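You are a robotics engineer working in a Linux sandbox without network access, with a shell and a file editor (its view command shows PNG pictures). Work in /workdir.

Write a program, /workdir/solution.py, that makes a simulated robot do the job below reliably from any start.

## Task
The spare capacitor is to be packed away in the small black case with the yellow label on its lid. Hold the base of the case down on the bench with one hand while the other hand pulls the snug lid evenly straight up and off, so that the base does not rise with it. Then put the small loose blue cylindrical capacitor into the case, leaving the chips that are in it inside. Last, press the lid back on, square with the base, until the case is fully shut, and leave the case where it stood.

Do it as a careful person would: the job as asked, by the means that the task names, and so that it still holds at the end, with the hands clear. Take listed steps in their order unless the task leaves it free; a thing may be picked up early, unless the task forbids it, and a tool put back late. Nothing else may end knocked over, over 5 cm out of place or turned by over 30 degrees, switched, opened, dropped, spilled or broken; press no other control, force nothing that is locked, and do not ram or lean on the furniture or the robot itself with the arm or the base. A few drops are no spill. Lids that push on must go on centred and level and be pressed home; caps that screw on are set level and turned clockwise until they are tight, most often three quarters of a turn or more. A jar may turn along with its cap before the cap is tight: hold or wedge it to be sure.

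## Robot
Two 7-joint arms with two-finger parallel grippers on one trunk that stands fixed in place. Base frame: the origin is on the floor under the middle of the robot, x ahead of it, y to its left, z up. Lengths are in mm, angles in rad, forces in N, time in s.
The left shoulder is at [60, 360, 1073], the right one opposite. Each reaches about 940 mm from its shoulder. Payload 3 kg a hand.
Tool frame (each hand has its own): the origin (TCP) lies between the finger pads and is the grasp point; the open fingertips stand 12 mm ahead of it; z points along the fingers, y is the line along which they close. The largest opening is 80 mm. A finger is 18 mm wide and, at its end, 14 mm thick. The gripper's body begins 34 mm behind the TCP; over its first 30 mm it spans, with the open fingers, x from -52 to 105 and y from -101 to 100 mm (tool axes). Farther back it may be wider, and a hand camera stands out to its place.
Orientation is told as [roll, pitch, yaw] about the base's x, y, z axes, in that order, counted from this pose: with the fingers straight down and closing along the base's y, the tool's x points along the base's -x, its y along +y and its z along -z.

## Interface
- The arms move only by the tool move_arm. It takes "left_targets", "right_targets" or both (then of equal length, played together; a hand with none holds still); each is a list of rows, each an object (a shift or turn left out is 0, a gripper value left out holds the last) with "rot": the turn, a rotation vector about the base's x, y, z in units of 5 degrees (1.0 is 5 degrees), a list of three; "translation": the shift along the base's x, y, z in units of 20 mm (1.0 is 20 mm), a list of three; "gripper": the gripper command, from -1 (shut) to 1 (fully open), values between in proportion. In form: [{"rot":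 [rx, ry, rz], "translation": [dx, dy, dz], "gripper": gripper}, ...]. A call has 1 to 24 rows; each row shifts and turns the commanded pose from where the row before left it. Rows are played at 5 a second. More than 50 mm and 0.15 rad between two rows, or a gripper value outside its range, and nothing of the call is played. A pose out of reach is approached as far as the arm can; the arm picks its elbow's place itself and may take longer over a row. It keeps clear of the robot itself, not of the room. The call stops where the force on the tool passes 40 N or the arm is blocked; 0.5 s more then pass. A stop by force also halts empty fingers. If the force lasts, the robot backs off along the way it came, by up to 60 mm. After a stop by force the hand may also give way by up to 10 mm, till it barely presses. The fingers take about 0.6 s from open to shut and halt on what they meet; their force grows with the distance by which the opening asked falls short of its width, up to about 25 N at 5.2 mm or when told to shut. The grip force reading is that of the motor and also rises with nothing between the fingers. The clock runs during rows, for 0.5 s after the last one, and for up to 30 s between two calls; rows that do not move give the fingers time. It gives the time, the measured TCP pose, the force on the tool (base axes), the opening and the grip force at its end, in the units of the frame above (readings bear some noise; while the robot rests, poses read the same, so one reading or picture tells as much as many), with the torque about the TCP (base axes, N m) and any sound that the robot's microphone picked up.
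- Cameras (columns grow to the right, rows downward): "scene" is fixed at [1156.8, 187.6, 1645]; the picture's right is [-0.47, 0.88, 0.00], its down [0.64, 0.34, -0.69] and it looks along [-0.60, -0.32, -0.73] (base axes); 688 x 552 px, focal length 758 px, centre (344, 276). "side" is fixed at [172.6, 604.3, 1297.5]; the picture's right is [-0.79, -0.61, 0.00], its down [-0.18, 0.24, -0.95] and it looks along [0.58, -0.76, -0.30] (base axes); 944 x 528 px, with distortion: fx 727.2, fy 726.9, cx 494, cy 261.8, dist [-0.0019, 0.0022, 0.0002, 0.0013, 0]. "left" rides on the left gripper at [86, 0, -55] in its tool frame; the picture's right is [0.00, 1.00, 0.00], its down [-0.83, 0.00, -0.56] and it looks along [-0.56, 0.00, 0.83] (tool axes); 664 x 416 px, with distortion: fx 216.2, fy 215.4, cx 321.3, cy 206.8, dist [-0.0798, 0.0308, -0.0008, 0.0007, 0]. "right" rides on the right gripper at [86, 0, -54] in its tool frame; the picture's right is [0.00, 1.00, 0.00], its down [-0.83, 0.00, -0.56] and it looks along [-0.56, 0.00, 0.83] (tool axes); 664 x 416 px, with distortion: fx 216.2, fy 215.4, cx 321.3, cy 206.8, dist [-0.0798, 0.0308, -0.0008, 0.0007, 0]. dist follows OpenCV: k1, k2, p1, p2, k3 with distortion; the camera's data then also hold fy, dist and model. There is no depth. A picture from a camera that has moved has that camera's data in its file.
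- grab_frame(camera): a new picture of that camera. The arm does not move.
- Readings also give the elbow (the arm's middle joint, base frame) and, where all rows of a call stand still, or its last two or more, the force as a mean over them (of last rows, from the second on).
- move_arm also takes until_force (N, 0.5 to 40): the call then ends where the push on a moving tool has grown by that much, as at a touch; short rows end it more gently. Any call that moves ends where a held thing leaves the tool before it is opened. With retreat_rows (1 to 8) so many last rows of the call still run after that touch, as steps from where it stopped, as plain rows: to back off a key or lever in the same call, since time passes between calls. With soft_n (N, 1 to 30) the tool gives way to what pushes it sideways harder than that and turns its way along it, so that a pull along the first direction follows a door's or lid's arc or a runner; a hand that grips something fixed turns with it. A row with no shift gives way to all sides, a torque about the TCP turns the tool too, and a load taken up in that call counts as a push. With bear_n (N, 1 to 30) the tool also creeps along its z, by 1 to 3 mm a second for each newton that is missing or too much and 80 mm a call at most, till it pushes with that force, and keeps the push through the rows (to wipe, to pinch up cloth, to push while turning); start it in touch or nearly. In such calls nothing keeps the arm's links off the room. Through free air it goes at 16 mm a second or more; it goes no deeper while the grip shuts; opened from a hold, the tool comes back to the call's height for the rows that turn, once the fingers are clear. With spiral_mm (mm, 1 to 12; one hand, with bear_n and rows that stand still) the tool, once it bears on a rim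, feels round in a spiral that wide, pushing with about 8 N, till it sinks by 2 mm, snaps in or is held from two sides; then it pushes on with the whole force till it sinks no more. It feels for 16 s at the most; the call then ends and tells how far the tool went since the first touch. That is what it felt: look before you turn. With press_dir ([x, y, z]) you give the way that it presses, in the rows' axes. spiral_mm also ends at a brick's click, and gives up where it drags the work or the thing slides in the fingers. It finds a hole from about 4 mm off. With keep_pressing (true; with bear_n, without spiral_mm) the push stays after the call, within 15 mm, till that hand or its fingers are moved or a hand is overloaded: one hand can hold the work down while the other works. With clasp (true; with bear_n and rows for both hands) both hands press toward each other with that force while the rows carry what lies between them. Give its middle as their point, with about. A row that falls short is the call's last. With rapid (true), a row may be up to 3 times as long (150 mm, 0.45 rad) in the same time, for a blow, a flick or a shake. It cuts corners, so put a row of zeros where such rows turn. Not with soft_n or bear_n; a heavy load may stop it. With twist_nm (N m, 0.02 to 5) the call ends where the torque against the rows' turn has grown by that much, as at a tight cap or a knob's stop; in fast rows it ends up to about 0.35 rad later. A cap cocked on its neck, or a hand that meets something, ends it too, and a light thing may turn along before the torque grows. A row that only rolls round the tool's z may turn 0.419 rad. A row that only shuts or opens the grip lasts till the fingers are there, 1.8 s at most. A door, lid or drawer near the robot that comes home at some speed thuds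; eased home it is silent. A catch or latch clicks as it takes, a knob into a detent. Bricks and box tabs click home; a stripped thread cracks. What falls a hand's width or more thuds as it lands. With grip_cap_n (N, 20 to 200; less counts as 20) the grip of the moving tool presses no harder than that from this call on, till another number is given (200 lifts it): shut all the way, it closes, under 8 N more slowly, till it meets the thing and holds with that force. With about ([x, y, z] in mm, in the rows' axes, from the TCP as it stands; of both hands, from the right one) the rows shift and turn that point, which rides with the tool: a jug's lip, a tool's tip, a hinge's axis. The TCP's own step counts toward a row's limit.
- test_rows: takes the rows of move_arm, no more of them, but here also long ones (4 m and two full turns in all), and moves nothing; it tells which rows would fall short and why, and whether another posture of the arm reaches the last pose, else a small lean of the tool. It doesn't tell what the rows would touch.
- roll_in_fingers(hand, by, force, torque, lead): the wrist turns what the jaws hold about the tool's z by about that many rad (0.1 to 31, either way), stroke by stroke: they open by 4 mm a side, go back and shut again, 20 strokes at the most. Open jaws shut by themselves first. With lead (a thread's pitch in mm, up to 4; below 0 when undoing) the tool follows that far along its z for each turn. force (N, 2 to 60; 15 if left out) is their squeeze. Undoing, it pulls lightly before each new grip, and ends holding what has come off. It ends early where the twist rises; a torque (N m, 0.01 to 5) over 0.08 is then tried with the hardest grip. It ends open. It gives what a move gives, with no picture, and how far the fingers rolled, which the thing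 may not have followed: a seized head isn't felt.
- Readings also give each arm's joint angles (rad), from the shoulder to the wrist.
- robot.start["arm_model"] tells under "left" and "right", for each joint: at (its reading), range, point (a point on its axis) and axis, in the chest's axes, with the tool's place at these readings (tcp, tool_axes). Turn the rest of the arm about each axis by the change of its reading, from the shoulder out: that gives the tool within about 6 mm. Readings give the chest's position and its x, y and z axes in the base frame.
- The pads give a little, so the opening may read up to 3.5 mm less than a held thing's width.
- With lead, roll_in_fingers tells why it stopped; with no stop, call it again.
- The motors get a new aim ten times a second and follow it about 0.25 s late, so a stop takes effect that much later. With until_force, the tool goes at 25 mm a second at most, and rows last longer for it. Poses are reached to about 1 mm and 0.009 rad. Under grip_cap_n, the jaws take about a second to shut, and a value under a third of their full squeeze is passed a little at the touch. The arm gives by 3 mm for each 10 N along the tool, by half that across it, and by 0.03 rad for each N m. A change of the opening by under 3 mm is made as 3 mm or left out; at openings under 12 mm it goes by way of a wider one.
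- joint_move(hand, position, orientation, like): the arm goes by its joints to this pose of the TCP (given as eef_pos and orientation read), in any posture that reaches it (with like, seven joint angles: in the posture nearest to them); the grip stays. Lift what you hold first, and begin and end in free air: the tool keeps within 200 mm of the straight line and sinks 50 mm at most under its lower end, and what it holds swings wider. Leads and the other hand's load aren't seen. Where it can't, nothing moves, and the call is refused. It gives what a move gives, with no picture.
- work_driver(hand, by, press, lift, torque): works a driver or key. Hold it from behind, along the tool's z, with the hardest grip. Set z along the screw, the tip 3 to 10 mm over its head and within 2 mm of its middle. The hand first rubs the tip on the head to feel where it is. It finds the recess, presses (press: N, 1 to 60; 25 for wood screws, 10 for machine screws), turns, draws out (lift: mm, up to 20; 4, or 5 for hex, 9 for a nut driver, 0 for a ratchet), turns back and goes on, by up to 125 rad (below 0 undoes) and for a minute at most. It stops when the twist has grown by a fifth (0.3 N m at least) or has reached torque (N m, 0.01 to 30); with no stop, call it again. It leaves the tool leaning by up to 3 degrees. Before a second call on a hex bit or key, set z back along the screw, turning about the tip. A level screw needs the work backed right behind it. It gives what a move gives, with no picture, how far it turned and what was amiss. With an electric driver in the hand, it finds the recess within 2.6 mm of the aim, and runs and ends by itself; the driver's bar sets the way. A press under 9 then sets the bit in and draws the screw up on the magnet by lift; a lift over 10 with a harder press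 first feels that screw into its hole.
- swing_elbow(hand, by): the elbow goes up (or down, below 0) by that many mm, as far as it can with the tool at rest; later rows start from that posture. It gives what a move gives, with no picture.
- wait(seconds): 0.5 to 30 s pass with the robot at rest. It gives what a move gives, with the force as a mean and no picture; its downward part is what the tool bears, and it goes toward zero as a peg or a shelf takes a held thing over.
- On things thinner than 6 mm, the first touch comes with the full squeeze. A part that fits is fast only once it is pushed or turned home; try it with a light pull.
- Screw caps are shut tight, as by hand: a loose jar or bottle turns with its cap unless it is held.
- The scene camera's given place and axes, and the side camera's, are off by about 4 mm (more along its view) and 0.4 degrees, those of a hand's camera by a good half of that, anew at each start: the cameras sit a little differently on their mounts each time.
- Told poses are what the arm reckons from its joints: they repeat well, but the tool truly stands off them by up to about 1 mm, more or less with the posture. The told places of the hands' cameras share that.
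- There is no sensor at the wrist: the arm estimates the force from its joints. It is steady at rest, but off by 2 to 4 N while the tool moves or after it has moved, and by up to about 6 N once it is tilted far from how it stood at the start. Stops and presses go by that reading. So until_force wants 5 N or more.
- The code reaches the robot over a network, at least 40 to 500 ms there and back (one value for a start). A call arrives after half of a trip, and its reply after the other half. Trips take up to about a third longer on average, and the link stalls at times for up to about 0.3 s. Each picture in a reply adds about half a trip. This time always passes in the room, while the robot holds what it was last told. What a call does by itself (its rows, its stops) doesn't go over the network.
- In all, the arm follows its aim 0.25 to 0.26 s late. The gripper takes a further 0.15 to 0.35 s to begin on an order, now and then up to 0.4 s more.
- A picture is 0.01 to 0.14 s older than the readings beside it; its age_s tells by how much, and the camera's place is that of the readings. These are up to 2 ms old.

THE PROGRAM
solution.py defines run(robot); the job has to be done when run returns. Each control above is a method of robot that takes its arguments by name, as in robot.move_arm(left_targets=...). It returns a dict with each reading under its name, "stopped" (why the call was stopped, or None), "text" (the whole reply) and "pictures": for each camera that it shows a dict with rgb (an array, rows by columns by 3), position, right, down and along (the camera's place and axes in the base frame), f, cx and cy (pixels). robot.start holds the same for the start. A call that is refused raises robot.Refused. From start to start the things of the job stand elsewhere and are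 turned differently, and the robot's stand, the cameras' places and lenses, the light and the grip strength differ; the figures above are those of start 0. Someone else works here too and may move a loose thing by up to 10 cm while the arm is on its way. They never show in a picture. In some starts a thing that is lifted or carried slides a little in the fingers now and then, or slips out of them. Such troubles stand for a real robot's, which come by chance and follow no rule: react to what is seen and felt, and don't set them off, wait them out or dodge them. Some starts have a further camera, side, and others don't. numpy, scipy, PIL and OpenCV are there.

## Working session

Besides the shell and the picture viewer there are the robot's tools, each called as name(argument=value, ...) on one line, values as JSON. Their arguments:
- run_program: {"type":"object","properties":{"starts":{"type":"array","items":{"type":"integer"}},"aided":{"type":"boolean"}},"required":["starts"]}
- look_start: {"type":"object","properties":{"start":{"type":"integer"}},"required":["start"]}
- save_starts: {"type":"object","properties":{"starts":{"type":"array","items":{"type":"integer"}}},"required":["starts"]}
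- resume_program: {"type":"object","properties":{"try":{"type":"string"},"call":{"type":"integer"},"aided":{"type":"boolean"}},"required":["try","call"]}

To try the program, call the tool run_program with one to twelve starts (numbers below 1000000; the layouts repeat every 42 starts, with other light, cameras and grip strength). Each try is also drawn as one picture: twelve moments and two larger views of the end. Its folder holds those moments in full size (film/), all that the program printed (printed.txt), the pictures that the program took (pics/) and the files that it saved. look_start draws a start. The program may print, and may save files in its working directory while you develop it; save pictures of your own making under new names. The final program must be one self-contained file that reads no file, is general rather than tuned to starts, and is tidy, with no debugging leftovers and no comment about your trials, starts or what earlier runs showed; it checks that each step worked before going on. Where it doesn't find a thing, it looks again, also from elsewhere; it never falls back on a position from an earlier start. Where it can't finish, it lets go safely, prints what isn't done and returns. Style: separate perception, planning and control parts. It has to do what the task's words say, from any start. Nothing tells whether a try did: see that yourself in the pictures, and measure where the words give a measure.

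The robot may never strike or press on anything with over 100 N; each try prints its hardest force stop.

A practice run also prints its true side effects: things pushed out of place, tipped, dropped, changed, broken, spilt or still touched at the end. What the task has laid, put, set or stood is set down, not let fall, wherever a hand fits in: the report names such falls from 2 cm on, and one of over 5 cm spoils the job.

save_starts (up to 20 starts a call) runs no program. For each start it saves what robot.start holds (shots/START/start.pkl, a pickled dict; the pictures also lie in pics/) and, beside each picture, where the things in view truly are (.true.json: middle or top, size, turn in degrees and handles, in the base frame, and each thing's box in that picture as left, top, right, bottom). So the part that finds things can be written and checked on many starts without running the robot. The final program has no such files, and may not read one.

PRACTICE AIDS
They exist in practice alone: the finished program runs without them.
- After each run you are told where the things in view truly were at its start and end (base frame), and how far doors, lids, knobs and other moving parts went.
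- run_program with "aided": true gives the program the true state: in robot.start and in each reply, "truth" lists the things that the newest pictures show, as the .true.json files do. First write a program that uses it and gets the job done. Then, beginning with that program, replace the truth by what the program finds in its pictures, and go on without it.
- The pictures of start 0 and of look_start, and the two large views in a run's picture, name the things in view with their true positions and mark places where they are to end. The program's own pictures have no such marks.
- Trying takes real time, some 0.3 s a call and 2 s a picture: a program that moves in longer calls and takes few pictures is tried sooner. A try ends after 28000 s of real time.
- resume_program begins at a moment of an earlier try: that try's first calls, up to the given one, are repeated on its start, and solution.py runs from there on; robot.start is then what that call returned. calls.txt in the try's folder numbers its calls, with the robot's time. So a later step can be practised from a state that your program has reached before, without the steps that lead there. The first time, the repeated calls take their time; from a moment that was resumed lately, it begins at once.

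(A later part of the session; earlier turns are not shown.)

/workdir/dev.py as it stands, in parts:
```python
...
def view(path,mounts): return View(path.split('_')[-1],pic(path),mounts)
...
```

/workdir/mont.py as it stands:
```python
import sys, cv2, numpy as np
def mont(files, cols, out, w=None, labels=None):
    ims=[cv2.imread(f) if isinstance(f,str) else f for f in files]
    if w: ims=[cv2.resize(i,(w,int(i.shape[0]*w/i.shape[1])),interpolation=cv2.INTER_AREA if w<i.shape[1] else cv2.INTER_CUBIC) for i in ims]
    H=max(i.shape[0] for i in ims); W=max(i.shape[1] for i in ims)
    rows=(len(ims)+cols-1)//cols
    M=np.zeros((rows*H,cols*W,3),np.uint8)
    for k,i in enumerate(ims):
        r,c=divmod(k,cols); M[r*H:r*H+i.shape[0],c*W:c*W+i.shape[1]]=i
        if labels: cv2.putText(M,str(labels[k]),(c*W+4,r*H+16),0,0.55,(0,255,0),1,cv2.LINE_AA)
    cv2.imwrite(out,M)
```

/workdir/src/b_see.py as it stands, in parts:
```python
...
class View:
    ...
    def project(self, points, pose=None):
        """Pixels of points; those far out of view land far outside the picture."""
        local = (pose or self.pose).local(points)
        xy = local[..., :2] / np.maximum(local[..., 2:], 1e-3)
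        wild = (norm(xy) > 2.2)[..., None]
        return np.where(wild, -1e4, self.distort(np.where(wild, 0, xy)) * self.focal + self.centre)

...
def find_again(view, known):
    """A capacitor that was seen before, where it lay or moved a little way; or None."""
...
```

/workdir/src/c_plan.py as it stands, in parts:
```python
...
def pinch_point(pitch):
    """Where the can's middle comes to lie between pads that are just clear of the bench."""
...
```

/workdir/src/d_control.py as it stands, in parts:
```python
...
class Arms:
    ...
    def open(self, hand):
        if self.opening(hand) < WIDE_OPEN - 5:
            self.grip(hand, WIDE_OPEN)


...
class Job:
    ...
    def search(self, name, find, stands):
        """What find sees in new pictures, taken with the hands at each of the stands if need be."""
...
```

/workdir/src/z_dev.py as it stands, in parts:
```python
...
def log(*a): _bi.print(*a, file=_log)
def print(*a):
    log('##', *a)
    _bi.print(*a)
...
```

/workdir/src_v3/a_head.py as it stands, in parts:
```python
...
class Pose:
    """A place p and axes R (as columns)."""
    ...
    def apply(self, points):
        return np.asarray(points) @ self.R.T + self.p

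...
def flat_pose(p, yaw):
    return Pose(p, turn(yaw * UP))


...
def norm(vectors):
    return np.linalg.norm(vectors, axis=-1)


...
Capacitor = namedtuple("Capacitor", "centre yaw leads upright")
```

View /tmp/v.png

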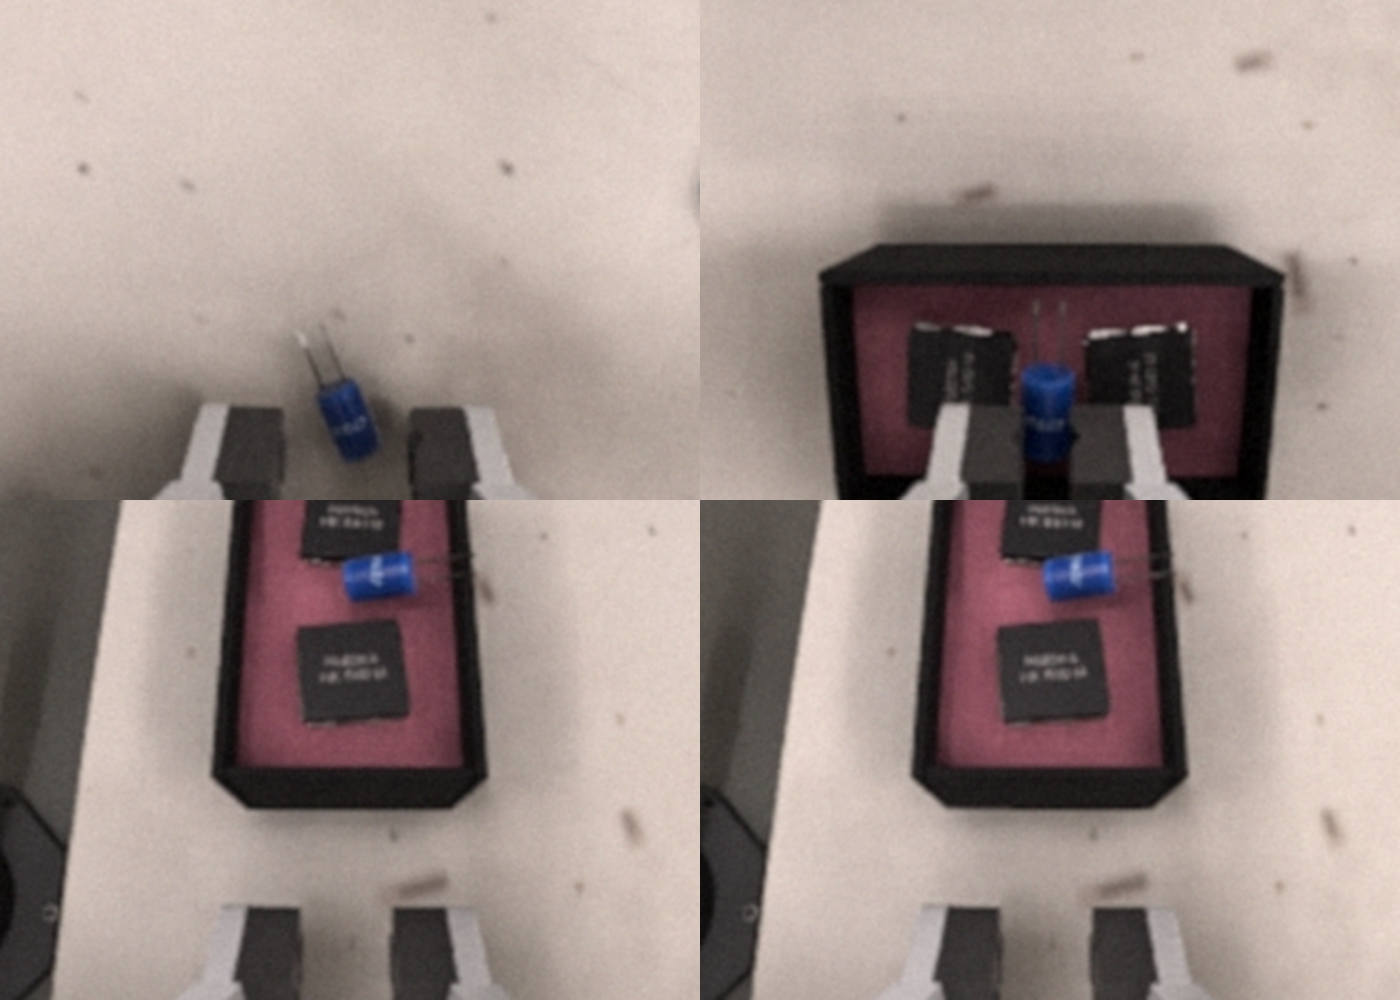

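```bash
cd /workdir; cat src/b_see.py
```

```text
# =============================================================================
# Perception
# =============================================================================

WHITE = 200.0
GAMMA = 2.2
# How far a camera may sit off its told place (mm), axes (rad) and how far blur
# may move an edge in its pictures (px).
HAND_MOUNT_SPREAD = np.array([1.8, 1.8, 1.8, 0.004, 0.004, 0.004, 0.3])
FIXED_MOUNT_SPREAD = np.array([3.5, 3.5, 6.0, 0.007, 0.007, 0.007, 0.3])
ARM_SPREAD = np.array([0.4, 0.4, 0.4])
EDGE_NOISE = 0.6
# How far a thing may be off a guess at its pose: shift (mm) and turn (rad) in its own axes.
CASE_SPREAD = np.array([15, 15, 15, 1e-6, 1e-6, 0.15])
BASE_SPREAD = np.array([8, 8, 0.2, 1e-6, 1e-6, 0.1])
LOOSE_LID_SPREAD = np.array([8, 8, 6, 0.1, 0.04, 0.1])
HELD_LID_SPREAD = np.array([1.5, 3, 3, 0.025, 0.008, 0.01])


def nudged(pose, change):
    return pose @ Pose(change[:3], turn(change[3:6]))


class View:
    """A white-balanced picture with its camera. mounts holds the cameras' corrections."""

    def __init__(self, camera, picture, mounts):
        self.camera = camera
        self.mounts = mounts
        u, _, vt = np.linalg.svd(np.stack([picture[k] for k in ("right", "down", "along")], 1))
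        self.told = Pose(picture["position"], u @ vt)
        self.focal = np.array([picture["f"], picture.get("fy", picture["f"])], float)
        self.centre = np.array([picture["cx"], picture["cy"]], float)
        self.dist = np.array(picture.get("dist", np.zeros(5)), float)
        rgb = np.asarray(picture["rgb"], np.float32)[..., :3]
        sample = rgb[::3, ::3].reshape(-1, 3)
        pale = sample[np.ptp(sample, axis=1) <= 0.25 * sample.max(1)]
        level = pale.sum(1)
        white = np.median(pale[level >= np.percentile(level, 80)], axis=0)
        self.rgb = rgb * (WHITE / np.maximum(white, 1))
        self.light = self.rgb.max(2)
        self.size = np.array(rgb.shape[1::-1])

    @property
    def mount(self):
        return self.mounts.get(self.camera, np.zeros(7))

    @property
    def pose(self):
        return nudged(self.told, self.mount)

    def distort(self, xy):
        k1, k2, p1, p2, k3 = self.dist
        x, y = xy[..., 0], xy[..., 1]
        r2 = x * x + y * y
        gain = 1 + r2 * (k1 + r2 * (k2 + r2 * k3))
        return np.stack([x * gain + 2 * p1 * x * y + p2 * (r2 + 2 * x * x),
                         y * gain + 2 * p2 * x * y + p1 * (r2 + 2 * y * y)], -1)

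    def project(self, points, pose=None):
        """Pixels of points; those far out of view land far outside the picture."""
        local = (pose or self.pose).local(points)
        xy = local[..., :2] / np.maximum(local[..., 2:], 1e-3)
        wild = (norm(xy) > 2.2)[..., None]
        return np.where(wild, -1e4, self.distort(np.where(wild, 0, xy)) * self.focal + self.centre)

    def rays(self, pixels):
        seen = (np.asarray(pixels, float) - self.centre) / self.focal
        xy = seen.copy()
        for _ in range(25):
            xy += 0.5 * np.clip(seen - self.distort(xy), -0.2, 0.2)
        rays = np.concatenate([xy, np.ones_like(xy[..., :1])], -1) @ self.pose.R.T
        return rays / norm(rays)[..., None]

    def on_plane(self, pixels, height):
        """Where pixels lie on a level plane; very far off if they miss it."""
        rays, origin = self.rays(pixels), self.pose.p
        return origin + rays * (max(origin[2] - height, 1.0) / np.maximum(-rays[..., 2:], 1e-4))

    def covers(self, pixels, margin=0):
        return ((pixels >= margin) & (pixels <= self.size - 1 - margin)).all(-1)

    def sample(self, image, pixels):
        """The image at the pixels, interpolated; zero outside the picture."""
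        flat = np.asarray(pixels, np.float32).reshape(-1, 2)
        rows = -(-len(flat) // 1024)
        padded = np.resize(flat, (max(rows, 1), 1024, 2))
        values = cv2.remap(image, padded, None, cv2.INTER_LINEAR, borderValue=0)
        return values.reshape(-1)[:len(flat)].reshape(np.shape(pixels)[:-1])

    def scale(self, point):
        """Pixels for a millimetre at a point."""
        ray = point - self.pose.p
        across = np.linalg.svd(ray[None])[2][1:]
        pixels = self.project(np.vstack([point, point + across]))
        return max(np.sqrt(abs(np.linalg.det(pixels[1:] - pixels[0]))), 1e-3)

    def yellow(self):
        r, g, b = np.moveaxis(self.rgb, -1, 0)
        return (np.minimum(r, g) - b > 0.3 * r) & (g > 0.7 * r) & (g < 1.1 * r) & (r > 0.3 * WHITE)

    def blue(self):
        """How strongly each pixel has the can's deep blue rather than a lighter, greener one."""
        r, g, b = np.moveaxis(cv2.GaussianBlur(self.rgb, (0, 0), 0.6), -1, 0)
        return np.minimum(b - r, b - g - 0.8 * (g - r))

    def pink(self):
        r, g, b = np.moveaxis(cv2.GaussianBlur(self.rgb, (0, 0), 0.8), -1, 0)
        return ((r - g > 0.16 * r) & (r - g > 8) & (b > 0.95 * g) & (b < r)).astype(np.float32)

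    def bare(self):
        """The pixels that show nothing but the pale bench, shadows included."""
        rgb = cv2.medianBlur(self.rgb, 3)
        light = rgb.max(2)
        return ((light > 0.58 * WHITE) & (np.ptp(rgb, axis=2) < 0.16 * light)).astype(np.float32)


def blobs(mask, least):
    """The pixels (column, row) of each connected patch of a mask."""
    count, labels, stats, _ = cv2.connectedComponentsWithStats(mask.astype(np.uint8))
    for i in range(1, count):
        x, y, w, h, area = stats[i]
        if area >= least:
            yield np.argwhere(labels[y:y + h, x:x + w] == i)[:, ::-1] + [x, y]


# ---- The black case: outlines fitted to the edges in the pictures ----

def box_edges(box, skip=None):
    """Edges of a box as (middle, half of the edge, normals of its two faces)."""
    axes = np.eye(3)
    edges = []
    for k in range(3):
        for signs in grid([-1, 1], [-1, 1]):
            normals = signs[:, None] * np.delete(axes, k, 0)
            if skip is None or normals[1, 2] != skip:
                edges.append((box.centre + normals.sum(0) * box.size / 2, axes[k] * box.size[k] / 2, normals))
    return edges


BASE_SHAPE = box_edges(BASE)
LID_SHAPE = box_edges(LID)
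CASE_SHAPE = box_edges(BASE, skip=1) + box_edges(LID, skip=-1)


def hidden(view, pixels, box, pose):
    """Which pixels look toward a box."""
    rays, eye = view.rays(pixels) @ pose.R + 1e-9, pose.local(view.pose.p) - box.centre
    near, far = np.sort([(side * box.size / 2 - eye) / rays for side in (-1, 1)], axis=0)
    return (near.max(-1) < far.min(-1)) & (far.min(-1) > 0)


def outline(view, camera, shape, pose, other=None):
    """Points on a shape's outline: in its own frame, in the picture, and their outward normals.

    With other (a box and its pose), those are left out that would be black against its black.
    """
    eye = pose.local(camera.p)
    points, along, outward = [], [], []
    for middle, half, normals in shape:
        facing = normals @ (eye - middle)
        if facing[0] * facing[1] < 0:
            ends = view.project(pose.apply([middle - half, middle + half]), camera)
            count = int(np.clip(norm(ends[1] - ends[0]) / 3, 2, 14))
            points += [middle + t * half for t in np.linspace(-0.85, 0.85, count)]
            along += [half / norm(half)] * count
            outward += [normals.sum(0)] * count
    points, along, outward = (np.reshape(rows, (-1, 3)) for rows in (points, along, outward))
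    pixels, ahead, beside = (view.project(pose.apply(points + 0.2 * d), camera) for d in (0, along, outward))
    normal = (ahead - pixels)[:, ::-1] * [1, -1]
    normal *= np.sign((normal * (beside - pixels)).sum(1))[:, None] / np.maximum(norm(normal), 1e-9)[:, None]
    shown = view.covers(pixels, 4)
    if other:
        shown[shown] = ~hidden(view, pixels[shown] + 3 * normal[shown], *other)
    return points[shown], pixels[shown], normal[shown]


def find_edges(view, pixels, normals, width):
    """How far along each normal black gives way to a brighter ground; nan where it does not."""
    steps = np.arange(-width - 3, width + 3.1, 0.5)
    profile = view.sample(view.light, pixels[:, None] + steps[:, None] * normals[:, None])
    level = (profile[:, :-2] + profile[:, 1:-1] + profile[:, 2:]) / 3
    inside, outside = level[:, :-10], level[:, 10:]
    contrast = np.where((inside < 0.36 * WHITE) & (outside > 1.8 * inside + 0.1 * WHITE), outside - inside, 0)
    best = (contrast * (1 - 0.3 * (steps[6:-6] / width) ** 2)).argmax(1)
    rows = np.arange(len(pixels))
    dark, bright = inside[rows, best, None] ** GAMMA, outside[rows, best, None] ** GAMMA
    window = profile[rows[:, None], best[:, None] + np.arange(2, 11)] ** GAMMA
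    share = np.clip((window - dark) / np.maximum(bright - dark, 1), 0, 1)
    return np.where(contrast[rows, best] > 0, steps[best + 6] + 2.25 - 0.5 * share.sum(1), np.nan)


def agreement(views, shape, pose, other=None, within=1.5):
    """The share of a shape's outline that lies on edges, for each view; the best comes first."""
    shares = []
    for view in views:
        _, pixels, normals = outline(view, view.pose, shape, pose, other)
        hits = np.abs(find_edges(view, pixels, normals, within + 1.5)) <= within
        shares.append(hits.sum() / max(len(hits), 20))
    return sorted(shares, reverse=True)


def fit_outline(views, shape, guess, spread, other=None, widths=(10, 6, 4, 2.5), calibrate=False):
    """Move a pose, within spread (6 values), till the shape's outline lies on the edges.

    With calibrate, the cameras' mounts are fitted along with it and kept.
    """
    cameras = sorted({view.camera for view in views}) if calibrate else []
    spreads = ([np.asarray(spread, float)] + [ARM_SPREAD] * len(views)
               + [HAND_MOUNT_SPREAD if camera in HANDS else FIXED_MOUNT_SPREAD for camera in cameras])
    cuts = np.cumsum([len(s) for s in spreads])[:-1]
    spreads = np.concatenate(spreads)

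    def unpack(x):
        change, *rest = np.split(x * spreads, cuts)
        mounts = {**views[0].mounts, **dict(zip(cameras, rest[len(views):]))}
        used = [mounts.get(view.camera, np.zeros(7)) for view in views]
        placed = [nudged(view.told, mount).shifted(shift) for view, mount, shift in zip(views, used, rest)]
        return nudged(guess, change), placed, [mount[6] for mount in used], mounts

    def residuals(x, matches):
        pose, placed, blur, _ = unpack(x)
        return np.concatenate([
            ((view.project(pose.apply(points), camera) - found) * normals).sum(1) + bias
            for view, camera, bias, (points, found, normals) in zip(views, placed, blur, matches)]) / EDGE_NOISE

    x = np.zeros(len(spreads))
    if calibrate:
        x[-7 * len(cameras):] = np.concatenate([views[0].mounts.get(c, np.zeros(7)) for c in cameras])
        x /= spreads
    for width in widths:
        pose, placed, _, _ = unpack(x)
        matches = []
        for view, camera in zip(views, placed):
            points, pixels, normals = outline(view, camera, shape, pose, other)
            offset = find_edges(view, pixels, normals, width)
            hit = np.isfinite(offset)
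            matches.append((points[hit], pixels[hit] + offset[hit, None] * normals[hit], normals[hit]))
        error = residuals(x, matches)
        slope = np.stack([(residuals(x + 0.01 * unit, matches) - error) / 0.01 for unit in np.eye(len(x))], 1)
        step = np.zeros(len(x))
        for tolerance in np.geomspace(width, 0.6, 6) / EDGE_NOISE:
            weighted = slope.T / (1 + ((error + slope @ step) / tolerance) ** 2) ** 2
            step = -np.linalg.solve(weighted @ slope + np.eye(len(x)), weighted @ error + x)
        x += step
    pose, _, _, mounts = unpack(x)
    views[0].mounts.update(mounts)
    return pose


def rectangle(points):
    """The pose (x along the long side), length and width of the rectangle around level points."""
    origin = points.mean(0)
    corners = cv2.boxPoints(cv2.minAreaRect((points - origin)[:, :2].astype(np.float32)))
    short, long = sorted(np.diff(corners[:3], axis=0), key=norm)
    middle = origin + np.append(corners.mean(0), 0)
    return flat_pose(middle, wrap(np.arctan2(long[1], long[0]), np.pi)), norm(long), norm(short)


def yellow_patches(view):
    """The outlines of yellow patches on a black ground."""
    mask = cv2.morphologyEx(view.yellow().astype(np.uint8), cv2.MORPH_CLOSE, np.ones((3, 3), np.uint8))
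    for pixels in blobs(mask, 12):
        middle = pixels.mean(0)
        hull = cv2.convexHull(pixels.astype(np.float32))[:, 0]
        around = hull + (hull - middle) * (0.15 + 2.0 / np.maximum(norm(hull - middle), 1))[:, None]
        if np.median(view.sample(view.light, around)) < 0.4 * WHITE:
            yield hull


def find_labels(views):
    """Level poses of the yellow patches that two views agree on and that are as long as the label."""
    patches = [(view, hull, view.rays((hull.min(0) + hull.max(0)) / 2))
               for view in views for hull in yellow_patches(view)]
    for i, (view, hull, ray) in enumerate(patches):
        for other, other_hull, other_ray in patches[:i]:
            if norm(np.cross(ray, other_ray)) < 0.25:
                continue
            far = np.linalg.lstsq(np.stack([ray, -other_ray], 1), other.pose.p - view.pose.p, rcond=None)[0]
            points = np.array([view.pose.p + far[0] * ray, other.pose.p + far[1] * other_ray])
            if far.min() > 0 and norm(points[0] - points[1]) < 25:
                for seer, pixels in ((view, hull), (other, other_hull)):
                    label, length, width = rectangle(seer.on_plane(pixels, points[:, 2].mean()))
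                    if 0.7 < length / LABEL_SIZE[0] < 1.35 and 0.3 < width / LABEL_SIZE[1] < 1.8:
                        yield label


def lid_guesses(views, slopes):
    """Poses that the lid may have, by its label, which lies off its middle toward either end."""
    return [label @ Pose(np.zeros(3), turn([slope, 0, 0])) @ Pose([0, side * LABEL_OFFSET, -CASE_HEIGHT])
            for label in find_labels(views) for slope in slopes for side in (-1, 1)]


def find_case(views):
    """The shut case, or None. The cameras' mounts are fitted on it."""
    guesses = lid_guesses(views, [0.0])
    if not guesses:
        return None
    guess = max(guesses, key=lambda pose: sum(agreement(views, CASE_SHAPE, pose, within=5)))
    case = fit_outline(views, CASE_SHAPE, guess, CASE_SPREAD, widths=(12, 8, 5, 2.5), calibrate=True)
    return case if agreement(views, CASE_SHAPE, case)[1] > 0.5 else None


def find_base(views, expected, lid=None):
    """The base, where it is expected, near there or else by its pink foam; or None."""
    def guesses():
        yield expected
        yield max((expected.shifted(shift) for shift in grid(*[np.arange(-24, 25, 8)] * 2, [0])),
                  key=lambda base: sum(agreement(views, BASE_SHAPE, base, other, within=5)))
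        for view in views:
            for pixels in blobs(view.pink() > 0.5, 150):
                foam, length, width = rectangle(view.on_plane(pixels, expected.p[2] + FOAM_TOP))
                if 60 < length < 105 and 25 < width < 60:
                    yield flat_pose(foam.p - FOAM_TOP * UP, wrap(foam.yaw + np.pi / 2, np.pi))

    other = lid and (LID, lid)
    best, most = None, 0.0
    for guess in guesses():
        base = fit_outline(views, BASE_SHAPE, guess, BASE_SPREAD, other)
        shares = agreement(views, BASE_SHAPE, base, other)
        if shares[0] > 0.65 and sum(shares) > most:
            best, most = base, sum(shares)
        if shares[0] > 0.9 and shares[1] > 0.5:
            break
    return best


def fit_loose_lid(views, guess, base):
    """The lid's pose near a guess, and how well the views agree with it."""
    lid = fit_outline(views, LID_SHAPE, guess, LOOSE_LID_SPREAD, (BASE, base))
    return lid, agreement(views, LID_SHAPE, lid, (BASE, base))


def find_loose_lid(views, base):
    """The lid where it lies with its label up, on the bench, on the base or leaning on it; or None."""
    def rests(lid):
        low = lid.apply(LID.corners)[:, 2].min() - base.p[2]
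        return -8 < low < BASE_SIZE[2] + 10

    guesses = sorted(filter(rests, lid_guesses(views, np.radians(np.arange(-48, 49, 12)))),
                     key=lambda lid: -sum(agreement(views, LID_SHAPE, lid, (BASE, base), within=4)))
    fits = [fit_loose_lid(views, guess, base) for guess in guesses[:5]]
    lid, shares = max((fit for fit in fits if rests(fit[0])), key=lambda fit: sum(fit[1]), default=(None, [0, 0]))
    return lid if shares[1] > 0.4 else None


def find_held_lid(views, expected, base):
    """The lid in the fingers, where it may have slid down; or None."""
    other = (BASE, base)
    guess = max((expected.raised(height) for height in np.arange(-12, 4, 1.0)),
                key=lambda lid: sum(agreement(views, LID_SHAPE, lid, other, within=2.5)))
    lid = fit_outline(views, LID_SHAPE, guess, HELD_LID_SPREAD, other)
    return lid if agreement(views, LID_SHAPE, lid, other)[0] > 0.4 else None


# ---- The capacitor ----

def blue_rims(frame, upright, eye):
    """Points round the ends of the can's blue sleeve, as seen from eye.

    The leads are on the frame's +x side. The top is bare metal, so where it
    faces the eye only the near half of its rim counts.
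    """
    ahead, aside, above = frame.local(eye)
    rims = []
    for end in (-1, 1):
        arc = 1.35 if end < 0 and ahead < -CAN_LENGTH / 2 and not upright else np.pi
        angles = np.arctan2(above, aside) + np.linspace(-arc, arc, 21)
        rims += [(end * CAN_LENGTH / 2, CAN_RADIUS * np.cos(a), CAN_RADIUS * np.sin(a)) for a in angles]
    rims = np.array(rims)
    return frame.apply(rims[:, ::-1] + (CAN_LENGTH / 2 - CAN_RADIUS) * UP if upright else rims)


def fit_can(view, pixels, height):
    """The can whose outline matches a blue patch, or None."""
    angles = np.linspace(0, 2 * np.pi, 24, endpoint=False)
    directions = np.stack([np.cos(angles), np.sin(angles)])
    seen = (pixels @ directions).max(0)
    start = view.on_plane((pixels.min(0) + pixels.max(0)) / 2, height)
    scale, camera = view.scale(start), view.pose

    def fit(yaw, upright):
        def misfit(x):
            rims = blue_rims(flat_pose([x[0], x[1], height], x[2]), upright, camera.p)
            return (view.project(rims, camera) @ directions).max(0) + x[3] - seen

        x = np.array([start[0], start[1], yaw, 0.0])
        for _ in range(8):
            error = misfit(x)
            slope = np.stack([(misfit(x + 0.02 * unit) - error) / 0.02 for unit in np.eye(4)], 1)
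            x -= np.clip(np.linalg.solve(slope.T @ slope + np.diag([0.1, 0.1, 2.0, 0.1]), slope.T @ error),
                         [-3, -3, -0.4, -3], [3, 3, 0.4, 3])
        sized = abs(x[3]) < 1.2 + scale
        error = (np.sqrt(np.mean(misfit(x) ** 2)) + 0.4 * upright) / scale if sized else np.inf
        return error, Capacitor(np.array([x[0], x[1], height]), 0.0 if upright else x[2], 0, upright)

    fits = [fit(yaw, False) for yaw in np.arange(8) * np.pi / 4] + [fit(0.0, True)]
    error, can = min(fits, key=lambda pair: pair[0])
    return can if error < 1.3 else None


def lead_side(view, can):
    """At which end of the can two thin wires stand out from the ground; 0 if unclear."""
    if can.upright or view.scale(can.centre) < 1.2:
        return 0
    frame, strength = flat_pose(can.centre, can.yaw), []
    for side in (1, -1):
        best = 0.0
        for slant in np.linspace(-0.2, 0.2, 5):
            along, across = np.meshgrid(np.arange(14, 21.0), np.arange(-7, 7.1, 0.5), indexing="ij")
            patch = np.stack([side * along, across + slant * along, 0 * along], -1)
            profile = np.median(view.sample(view.light, view.project(frame.apply(patch))), axis=0)
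            ridge = np.abs(profile[3:-3] - (profile[:-6] + profile[6:]) / 2)
            best = max(best, np.minimum(ridge[:-10], ridge[10:]).max())
        strength.append(best)
    if max(strength) < 8 or max(strength) < 2.5 * min(strength):
        return 0
    return 1 if strength[0] > strength[1] else -1


def find_cans(view, height):
    """Blue patches within arm's length that have the size and outline of the can at this height."""
    blue = view.blue()
    weak = ((blue > 11) & (blue > 0.07 * view.light)).astype(np.uint8)
    for patch in blobs(cv2.dilate(weak, np.ones((5, 5), np.uint8)), 30):
        patch = patch[weak[patch[:, 1], patch[:, 0]] > 0]
        values = blue[patch[:, 1], patch[:, 0]]
        peak = np.percentile(values, 85)
        pixels = patch[values > 0.4 * peak].astype(float)
        place = view.on_plane(pixels.mean(0), height)
        if peak < 18 or len(pixels) < 8 or min(norm(place - SHOULDER[hand]) for hand in HANDS) > ARM_LENGTH:
            continue
        area = cv2.contourArea(cv2.convexHull(pixels.astype(np.float32))) / view.scale(place) ** 2
        if 45 < area < 300 and view.covers(pixels, 2).all():
            can = fit_can(view, pixels, height)
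            if can:
                yield can._replace(leads=lead_side(view, can))


def find_capacitors(views, bench):
    """Blue cans that lie by themselves on a bright ground; the most convincing comes first."""
    ring = np.array([(r * np.cos(a), r * np.sin(a), -CAN_RADIUS)
                     for r in (16, 22, 30) for a in np.linspace(0, 2 * np.pi, 16, endpoint=False)])
    sightings = []
    for view in views:
        for can in find_cans(view, bench + CAN_RADIUS):
            alone = np.mean(view.sample(view.light, view.project(can.centre + ring)) > 0.5 * WHITE)
            if alone > 0.3 and view.scale(can.centre) > 0.5:
                sightings.append((alone * view.scale(can.centre), can))
    groups = []
    for weight, can in sorted(sightings, key=lambda sighting: -sighting[0]):
        same = [group for group in groups if norm(group[1].centre - can.centre) < 20]
        if same:
            same[0][0] += weight
        else:
            groups.append([weight, can])
    return [can for _, can in sorted(groups, key=lambda group: -group[0])]


def find_again(view, known):
    """A capacitor that was seen before, where it lay or moved a little way; or None."""
    height = known.centre[2]
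    for can in find_cans(view, height):
        if norm(can.centre - known.centre) < 20:
            return can._replace(leads=can.leads + known.leads * np.cos(can.yaw - known.yaw))
    sleeve = flat_pose(known.centre, known.yaw).apply(grid(np.arange(-6, 7), np.arange(-3, 4), [2]))
    if (view.sample(view.blue(), view.project(sleeve)) > 14).mean() > 0.5:
        return known
    moved = [can for can in find_capacitors([view], height - CAN_RADIUS) if norm(can.centre - known.centre) < 130]
    return moved[0] if moved else None


# ---- The bench and the inside of the case ----

class Ground:
    """Where some pictures show the bench top to be bare."""

    def __init__(self, views, height):
        self.masks = [(view, view.bare()) for view in views]
        self.height = height

    def bare(self, points):
        points = np.array(points, float)
        points[..., 2] = self.height
        return np.max([view.sample(mask, view.project(points)) for view, mask in self.masks], axis=0) > 0.5


def find_bed(view, base):
    """Where along the open base a strip of foam lies most free from wall to wall."""
    along = np.arange(-36, 36.1, 1.0)
    strip = base.apply(grid(np.arange(-13, 13.1, 2.0), along, [FOAM_TOP]))
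    free = view.sample(view.pink(), view.project(strip)).reshape(-1, len(along)).mean(0)
    window = np.convolve(free, np.hanning(25) / np.hanning(25).sum(), "same")
    return along[(window - 0.004 * np.abs(along)).argmax()]


def lies_in_case(view, base):
    """Whether a view from above shows the can's blue between the walls of the base."""
    inside = BASE_SIZE[:2] / 2 - WALL
    points = base.apply(grid(*(np.arange(-half, half, 1.0) for half in inside), [FOAM_TOP + CAN_RADIUS]))
    return (view.sample(view.blue(), view.project(points)) > 14).sum() > 0.3 * CAN_LENGTH * 2 * CAN_RADIUS
```

```bash
cd /workdir; sed -n 50,80p runs/023_start101/calls.txt | cut -c1-150; cat runs/023_start101/pics/072_right.json; cat dev.py | head -60; cat exp8.py; cat build.sh
```

```text
50 70.2 s move_arm
51 70.2 s grab_frame
52 72.9 s move_arm
53 73.0 s grab_frame
54 75.2 s move_arm
55 76.2 s move_arm
56 77.6 s move_arm
57 80.4 s move_arm
58 80.5 s grab_frame
59 80.7 s grab_frame
60 80.9 s grab_frame
61 81.1 s grab_frame
62 83.2 s move_arm
63 84.3 s move_arm
64 85.5 s move_arm
65 87.2 s move_arm
66 92.8 s move_arm
67 97.8 s move_arm
68 99.4 s move_arm
69 99.5 s grab_frame
70 99.7 s grab_frame
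71 99.9 s grab_frame
72 100.1 s grab_frame
73 101.8 s move_arm
74 102.0 s grab_frame
75 102.2 s grab_frame
76 102.3 s grab_frame
77 102.5 s grab_frame
78 103.8 s move_arm
79 103.9 s grab_frame
80 104.1 s grab_frame
{"position": [777.1, 98.0, 997.4], "right": [-0.0013, -1.0, -0.004], "down": [-0.9867, 0.0006, 0.1628], "along": [-0.1628, 0.0041, -0.9866], "f": 216.2, "cx": 321.3, "cy": 206.8, "fy": 215.4, "dist": [-0.0798, 0.0308, -0.0008, 0.0007, 0], "model": "radial", "age_s": 0.031}import json,time,pickle,sys,glob,os
for f in ('a_head','b_see','c_plan'): exec(open(f'/workdir/src/{f}.py').read())
np.set_printoptions(precision=2,suppress=True,linewidth=200)
from mont import mont
def pic(path):
    d=json.load(open(path+'.json')); d['rgb']=cv2.imread(path+'.png')[...,::-1].copy(); return d
def view(path,mounts): return View(path.split('_')[-1],pic(path),mounts)
def draw(v,shape,pose,scale=2):
    im=cv2.resize(np.clip(v.rgb[...,::-1]*1.15,0,255).astype(np.uint8),None,fx=scale,fy=scale,interpolation=cv2.INTER_CUBIC)
    _,px,n=outline(v,v.pose,shape,pose)
    off=find_edges(v,px,n,3) if len(px) else []
    for p,o in zip(px,off):
        cv2.circle(im,tuple(np.round((p+.5)*scale-.5).astype(int)),2,(0,255,0) if abs(o)<1.5 else (0,0,255),-1)
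    return im
# emulated troubles taken from a queue (dev only)
import fcntl
with open('/workdir/queue.txt', 'r+') as _f:
    fcntl.flock(_f, fcntl.LOCK_EX); _q = _f.read().split('\n'); _f.seek(0); _f.truncate(); _f.write('\n'.join(_q[1:]))
_plan = eval(_q[0] or '{}')
log('## Trying emulation', _plan)
_jobs = []
_init = Job.__init__
def __init__(s, robot):
    _init(s, robot); _jobs.append(s)
    if _plan.get('noside') and 'side' in s.arms.cameras: s.arms.cameras.remove('side')
Job.__init__ = __init__
_play = Arms.play
def play(s, rows, touch=None):
    job = _jobs[0]; stack = [x.name for x in _tb.extract_stack()]
    for key, hand, inside, where in (('lid_out', 'left', 'clear_lid', 'carry_lid'), ('lid_back', 'left', 'bring_lid', 'carry_lid'), ('can', 'right', 'lay_capacitor', 'travel')):
        if key in _plan and inside in stack and where in stack and hand in rows and s.loaded(hand):
            p = s.pose(hand).p.copy()
            for i, row in enumerate(rows[hand]):
                q = p + 20 * np.array(row.get('translation', [0, 0, 0]))
                f = (lambda x: job.base.local(x)[1]) if hand == 'left' else (lambda x: norm(job.base.local(x)[:2]))
                a, b = f(p) - _plan[key], f(q) - _plan[key]
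                if a * b <= 0 and a != b:
                    t = a / (a - b); _plan.pop(key)
                    _play(s, {hand: rows[hand][:i] + [{k: [t * x for x in v] for k, v in row.items()}]}, touch)
                    _play(s, {hand: [{'gripper': s.opening(hand) / 40 - 1 + 0.25}]}); _play(s, {hand: [{'gripper': -1 if hand == 'left' else 7.5 / 40 - 1}]})
                    s.reading = dict(s.reading, stopped='emulated drop'); return False
                p = q
    return _play(s, rows, touch)
Arms.play = play
if _plan.get('offset'):
    PRESS_OFFSETS = (_plan['offset'],) + PRESS_OFFSETS
if _plan.get('lefty'):
    _picks = Job.picks
    Job.picks = lambda s, hand: [] if hand == 'right' and 'place' not in _plan else _picks(s, hand)
    Job.make_room = lambda s: None
_lay = Job.lay_capacitor
def lay_capacitor(s, pick):
    if 'place' in _plan:
        x, y, yaw = _plan.pop('place'); arms = s.arms; s.capacitor = None
        tool = pick.pose; centre = tool.apply(pinch_point(pick.pitch))
        goal = s.base.apply([x, y, CAN_RADIUS + 0.5]); R = turn(np.radians(yaw) * UP) @ tool.R
        end = Pose(goal - R @ pinch_point(pick.pitch), R)
        arms.travel(20.0, right=[tool.raised(55), end.raised(55), end.raised(5)]); arms.settle('right', end, 5.0); arms.grip('right', 17); arms.lift('right', 60)
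        raise Failure('emulated placing')
    return _lay(s, pick)
Job.lay_capacitor = lay_capacitor
if _plan.get('upright'):
    _take = Job.take_capacitor
    def take_capacitor(s):
        if not _plan.pop('upright', 0): return _take(s)
        _p = Job.picks
        Job.picks = lambda s, hand: [p for p in _p(s, hand) if p.pitch > 0.75]
        try: pick = _take(s)
        finally: Job.picks = _p
        arms, can = s.arms, s.capacitor; s.capacitor = None
        tool = arms.pose('right'); centre = tool.apply(pinch_point(pick.pitch))
        log('## upright emulation: leads', can.leads * np.sign(flat_pose(can.centre, can.yaw).R[:, 0] @ tool.R[:, 0]), tool.R[:, 0])
        heading = np.arctan2(tool.R[1, 0], tool.R[0, 0])
        R = hand_axes(heading, pick.pitch - np.pi / 2)
        end = Pose(centre + 3.5 * UP - R @ pinch_point(pick.pitch), R)
        log('## lowest', lowest(end, PALM), lowest(end, finger_points(10)))
        arms.travel(20.0, right=[tool.raised(45), end.raised(45), end.raised(6)]); arms.settle('right', end, 5.0); arms.grip('right', 20); arms.lift('right', 60, 3.0)
        raise Failure('emulated standing')
    Job.take_capacitor = take_capacitor
if _plan.get('at'):
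    _rel = plan_release
    def plan_release(hand, base, bed, pitch):
        cost, pose = _rel(hand, base, bed, pitch)
        if 'lay_capacitor' in [x.name for x in _tb.extract_stack()][-3:] and 'at' in _plan:
            x, y, z, yaw = _plan.pop('at'); c = pose.apply(pinch_point(pitch)); R = turn(np.radians(yaw) * UP) @ pose.R
            pose = Pose(base.apply([x, y, 0]) * [1, 1, 0] + (c[2] + z) * UP - R @ pinch_point(pitch), R)
        return cost, pose
#!/bin/bash
cd /workdir
python3 - "$@" <<'PY'
import sys
parts=[open(f'src/{f}.py').read().strip('\n') for f in ('a_head','b_see','c_plan','d_control')]
s='\n\n\n'.join(parts)+'\n'
if 'dev' in sys.argv[1:]: s+=open('src/z_dev.py').read()
for a in sys.argv[1:]:
    if a.endswith('.py'): s+='\n'+open(a).read()
open('solution.py','w').write(s); compile(s,'solution.py','exec'); print(len(s.splitlines()),'lines')
PY
```

```bash
cd /workdir; cat > votes.py <<'E'
import glob,re,sys,numpy as np
num=lambda s:[float(x) for x in re.findall(r'-?\d+\.?\d*',s)]
for f in sorted(glob.glob('runs/*/log.txt')):
    if f[5:8]<sys.argv[1]: continue
    T=None;last=None;case=None;pend=None
    for l in open(f):
        if 'T spare capacitor' in l: T=num(l)
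        if 'T black' in l: case=num(l)
        m=re.search(r"find_again \(array\(\[(.*?)\]\), (-?\d+), '(\w*)', (?:np.float64\()?(-?[\d.]+)",l)
        if m and T: last=(np.array(num(m[1])),float(m[2]),float(m[4]),list(T))
        m=re.search(r'grip<(pinch|take_capacitor) \| [LR] \[(.*?)\] F.* o([\d.]+)',l)
        if m and float(m[3])<13 and last: pend=(last,num(m[2]))
        if 'travel<lay_capacitor' in l and pend and T:
            (c,yaw,v,T0),tcp=pend; pend=None
            d=np.array(T0[:2])-c; u=np.array([np.cos(np.radians(yaw)),np.sin(np.radians(yaw))])
            true=np.sign(d@u)
            a=np.radians(T[3]); w=np.array([np.cos(a),np.sin(a)])
            d1=np.array(T[:2])-c; along=abs(d1@w)-7
            print(f[5:-8],'votes %.1f'%(v*true),'tcpz',tcp[2],'dyaw %.0f'%((T[3]-T0[3]+90)%180-90),'along %.1f'%along,'z',T[2])
E
python3 votes.py 016 | column -c 200
```

```text
bash: column: command not found
Exception ignored on flushing sys.stdout:
BrokenPipeError: [Errno 32] Broken pipe
```

```bash
cd /workdir; python3 votes.py 012 | sed 's/_start/s/; s/votes //; s/tcpz //; s/dyaw //; s/along //' | paste - - - - | head -50; grep -c . runs/023_start101/calls.txt; ls runs | cut -c1-3 | uniq -c | tr '\n' ' '
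```

```text
019s18 3.0 863.4 0 -0.0 z 855.0	019s19 3.0 863.7 -6 3.6 z 855.0	019s19 3.0 864.9 2 1.9 z 855.0	019s22 2.0 863.7 0 -1.1 z 855.0
019s23 2.0 864.6 0 -1.2 z 855.0	019s24 1.0 865.1 -1 0.2 z 855.0	019s25 2.0 864.1 -9 -2.4 z 855.0	020s26 3.0 864.9 2 3.6 z 856.0
020s27 2.0 865.0 -7 1.4 z 855.0	020s28 2.0 864.9 -8 -0.7 z 855.0	020s29 2.0 865.7 2 1.1 z 855.0	020s30 0.0 865.0 2 0.7 z 855.0
020s31 3.0 865.2 -17 -2.4 z 855.0	020s31 3.0 865.0 2 -3.1 z 857.0	020s33 1.0 863.2 1 0.5 z 855.0	021s34 4.0 864.8 0 0.1 z 855.0
021s34 2.0 863.5 5 2.0 z 856.0	021s35 3.0 864.0 2 2.9 z 855.0	021s36 2.0 864.5 -5 1.9 z 855.0	021s37 1.0 864.6 6 4.5 z 855.0
021s37 3.0 863.5 2 0.4 z 855.0	021s38 2.0 864.5 7 2.1 z 855.0	021s39 3.0 867.1 7 3.1 z 855.0	022s44 3.0 863.0 0 -1.7 z 855.0
022s44 1.0 863.1 9 1.0 z 855.0	022s44 1.0 863.6 0 -0.7 z 856.0	022s54 1.0 864.6 0 4.0 z 855.0	022s56 1.0 864.6 8 2.8 z 856.0
022s61 2.0 863.2 -8 -1.1 z 855.0	022s61 3.0 863.4 0 1.7 z 855.0	023s100 2.0 866.1 1 2.8 z 855.0	023s100 2.0 864.7 0 -0.4 z 855.0
023s101 2.0 865.3 -25 8.9 z 857.0	023s102 1.0 863.3 0 -2.9 z 855.0	023s103 2.0 863.4 -8 -1.5 z 855.0	023s104 2.0 865.1 14 0.9 z 855.0
023s105 4.0 867.2 -5 5.1 z 856.0	023s105 3.0 864.9 -8 0.5 z 856.0	023s105 4.0 865.6 7 2.6 z 855.0	023s106 3.0 865.4 -5 -0.0 z 855.0
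023s107 1.0 864.2 -1 3.4 z 855.0	023s108 1.0 865.1 -1 -1.8 z 855.0	023s109 1.0 864.3 -2 -0.2 z 855.0	023s110 1.0 865.0 -9 2.2 z 855.0
023s110 2.0 865.6 9 -2.5 z 856.0	023s53 2.0 864.3 8 0.8 z 855.0		
101
      1 003       1 004       1 005       1 006       1 007       1 008      10 009       2 010       1 011       1 012       1 013       1 014       1 015       1 016       1 017      10 018       6 019       8 020       6 021       5 022      12 023 
```

```bash
cd /workdir; cat > events.py <<'E'
from dev import *
import re
num=lambda s:[float(x) for x in re.findall(r'-?\d+\.?\d*',s)]
def events(run):
    """yield (kind, right-camera picture path, state) for the in-hand look and the look into the case"""
    grabs=[int(l.split()[0]) for l in open(run+'/calls.txt') if 'grab_frame' in l]
    pics=sorted(p[:-4] for p in glob.glob(run+'/pics/*.png') if not os.path.basename(p).startswith('000'))
    if len(grabs)!=len(pics): return
    at=dict(zip(grabs,pics)); st={}; wait=None
    def nxt(n):
        for k in range(n+1,n+6):
            if k in at and at[k].endswith('right'): return at[k]
    for l in open(run+'/log.txt'):
        if 'T spare capacitor' in l: st['can']=num(l)
        if 'T black' in l: st['case']=num(l)
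        m=re.match(r'  #(\d+) t\d+ (\S+)',l)
        if m:
            st['n']=int(m[1]); st['who']=m[2]
            r=re.search(r'\| R \[(.*?)\] F.*? o([\d.]+)',l)
            if r: st['tcp']=num(r[1]); st['o']=float(r[2])
        m=re.search(r'~ find_base \[(.*?)\] rot \[(.*?)\]',l)
        if m:
            st['base']=flat_pose(num(m[1]),np.radians(num(m[2])[2]))
            if st.get('who')=='travel<lay_capacitor' and st['o']>6 and st['o']<11: yield 'hand',nxt(st['n']),dict(st)
        if '~ lies_in_case True' in l and 'can' in st and nxt(st['n']): yield 'case',nxt(st['n']),dict(st)
E
cat > t_hand.py <<'E'
from events import *
for run in sorted(glob.glob('runs/*')):
    if run[5:8]<'009' or not os.path.exists(run+'/log.txt'): continue
    for kind,p,st in events(run):
        if kind!='hand' or 'can' not in st or not p: continue
        v=view(p,{})
        cam=v.told; Rt=np.array([[0,1,0],[-0.83,0,-0.56],[-0.56,0,0.83]]).T
        R=cam.R@np.linalg.inv(Rt); tool=Pose(st['tcp'],R)
        pitch=np.arcsin(R[2,0]); c=tool.apply(pinch_point(pitch))
        known=Capacitor(c,tool.yaw,0,False)
        f=find_again(v,known)
        T=np.array(st['can'][:3]); x=R[:,0]*[1,1,0]; x/=norm(x)
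        t=(T-c)@x
        print(run[5:], 'pitch %.0f'%np.degrees(pitch),'true(whole) %.1f dz %.1f'%(t,T[2]-c[2]), 'None' if f is None else 'KEPT' if f is known else 'seen %.1f -> body true %.1f up %s leads %s'%((f.centre-c)@x,t-7*np.sign(t-(f.centre-c)@x),f.upright,f.leads))
E
python3 t_hand.py | tail -45
```

```text
019_start18 pitch -0 true(whole) 7.4 dz -0.9 seen -0.7 -> body true 0.4 up False leads 0.0
019_start19 pitch 10 true(whole) -9.0 dz -0.7 seen -0.2 -> body true -2.0 up False leads -1.0
019_start22 pitch 20 true(whole) -3.8 dz 1.2 seen 1.6 -> body true 3.2 up False leads -1.0
019_start23 pitch 10 true(whole) 5.7 dz 0.4 seen -4.8 -> body true -1.3 up False leads 1.0
019_start24 pitch 40 true(whole) -4.3 dz -0.6 seen 4.4 -> body true 2.7 up False leads 0.0
019_start25 pitch 20 true(whole) -1.7 dz 0.9 seen 8.3 -> body true 5.3 up False leads 1.0
020_start26 pitch -35 true(whole) 10.1 dz -0.6 seen 21.3 -> body true 17.1 up False leads -1
020_start28 pitch 20 true(whole) 8.2 dz 2.0 seen 4.1 -> body true 1.2 up False leads 1.0
020_start29 pitch 19 true(whole) 11.1 dz 0.9 seen 4.3 -> body true 4.1 up False leads 1.0
020_start30 pitch 35 true(whole) -5.0 dz -0.3 seen 1.7 -> body true 2.0 up False leads 0.0
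020_start31 pitch -25 true(whole) -6.0 dz 2.9 None
020_start33 pitch 10 true(whole) -7.6 dz 1.0 seen -1.2 -> body true -0.6 up False leads -1.0
021_start35 pitch 25 true(whole) 13.6 dz 4.6 seen 7.2 -> body true 6.6 up False leads 1.0
021_start38 pitch 35 true(whole) 11.0 dz 4.4 seen 3.7 -> body true 4.0 up False leads 1.0
021_start39 pitch 35 true(whole) 13.5 dz 2.5 seen 9.5 -> body true 6.5 up False leads 0.0
022_start44 pitch 10 true(whole) 7.1 dz 1.7 seen 5.5 -> body true 0.1 up False leads -1.0
022_start54 pitch -20 true(whole) 7.8 dz 0.5 None
022_start56 pitch -10 true(whole) 11.1 dz 1.0 None
022_start61 pitch 10 true(whole) 27.3 dz -45.7 None
022_start61 pitch 10 true(whole) -8.5 dz 0.7 seen 1.7 -> body true -1.5 up False leads -1.0
023_start100 pitch 20 true(whole) -4.8 dz 0.6 seen 5.4 -> body true 2.2 up False leads 1.0
023_start101 pitch 25 true(whole) 16.5 dz 0.6 seen 8.0 -> body true 9.5 up False leads 0.0
023_start102 pitch -0 true(whole) -5.3 dz -0.3 seen 13.7 -> body true 1.7 up False leads 1.0
023_start103 pitch 9 true(whole) -6.0 dz 0.4 seen 3.8 -> body true 1.0 up False leads 1.0
023_start104 pitch 34 true(whole) 10.0 dz 1.6 seen 5.7 -> body true 3.0 up False leads 1.0
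023_start105 pitch -10 true(whole) -7.7 dz -3.2 None
023_start106 pitch 20 true(whole) 9.5 dz -1.9 seen 5.2 -> body true 2.5 up False leads 0.0
023_start107 pitch 10 true(whole) 9.9 dz 0.9 seen 3.4 -> body true 2.9 up False leads 1.0
023_start108 pitch 39 true(whole) -4.1 dz 0.2 seen 5.2 -> body true 2.9 up False leads -1.0
023_start109 pitch 20 true(whole) -3.4 dz 0.2 seen 6.0 -> body true 3.6 up False leads 1.0
023_start110 pitch 35 true(whole) 5.1 dz 1.6 None
023_start53 pitch 20 true(whole) 8.8 dz 1.8 seen 4.5 -> body true 1.8 up False leads 1.0
```

```bash
cd /workdir; cat > t_hand2.py <<'E'
from events import *
ims=[]
for run in sorted(glob.glob('runs/*')):
    if run[5:8]<'019' or not os.path.exists(run+'/log.txt'): continue
    for kind,p,st in events(run):
        if kind!='hand' or 'can' not in st or not p: continue
        v=view(p,{})
        cam=v.told; Rt=np.array([[0,1,0],[-0.83,0,-0.56],[-0.56,0,0.83]]).T
        R=cam.R@np.linalg.inv(Rt); tool=Pose(st['tcp'],R)
        pitch=np.arcsin(R[2,0]); c=tool.apply(pinch_point(pitch))
        im=cv2.resize(np.clip(v.rgb[215:305,291:351,::-1]*1.5,0,255).astype(np.uint8),None,fx=3,fy=3,interpolation=cv2.INTER_CUBIC)
        q=(v.project(c)-[291,215]+.5)*3
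        cv2.circle(im,tuple(q.astype(int)),3,(0,255,0),-1)
        q=(v.project(np.array(st['can'][:3]))-[291,215]+.5)*3
        cv2.circle(im,tuple(q.astype(int)),3,(0,0,255),-1)
        cv2.putText(im,run[5:].replace('_start','s')+' p%.0f'%np.degrees(pitch),(2,14),0,0.5,(0,255,255),1)
        ims.append(im)
ims+= [ims[0]*0]*(-len(ims)%8)
cv2.imwrite('/tmp/v.png',np.vstack([np.hstack(ims[i:i+8]) for i in range(0,len(ims),8)]))
E
python3 t_hand2.py
```

```text
(no output)
```

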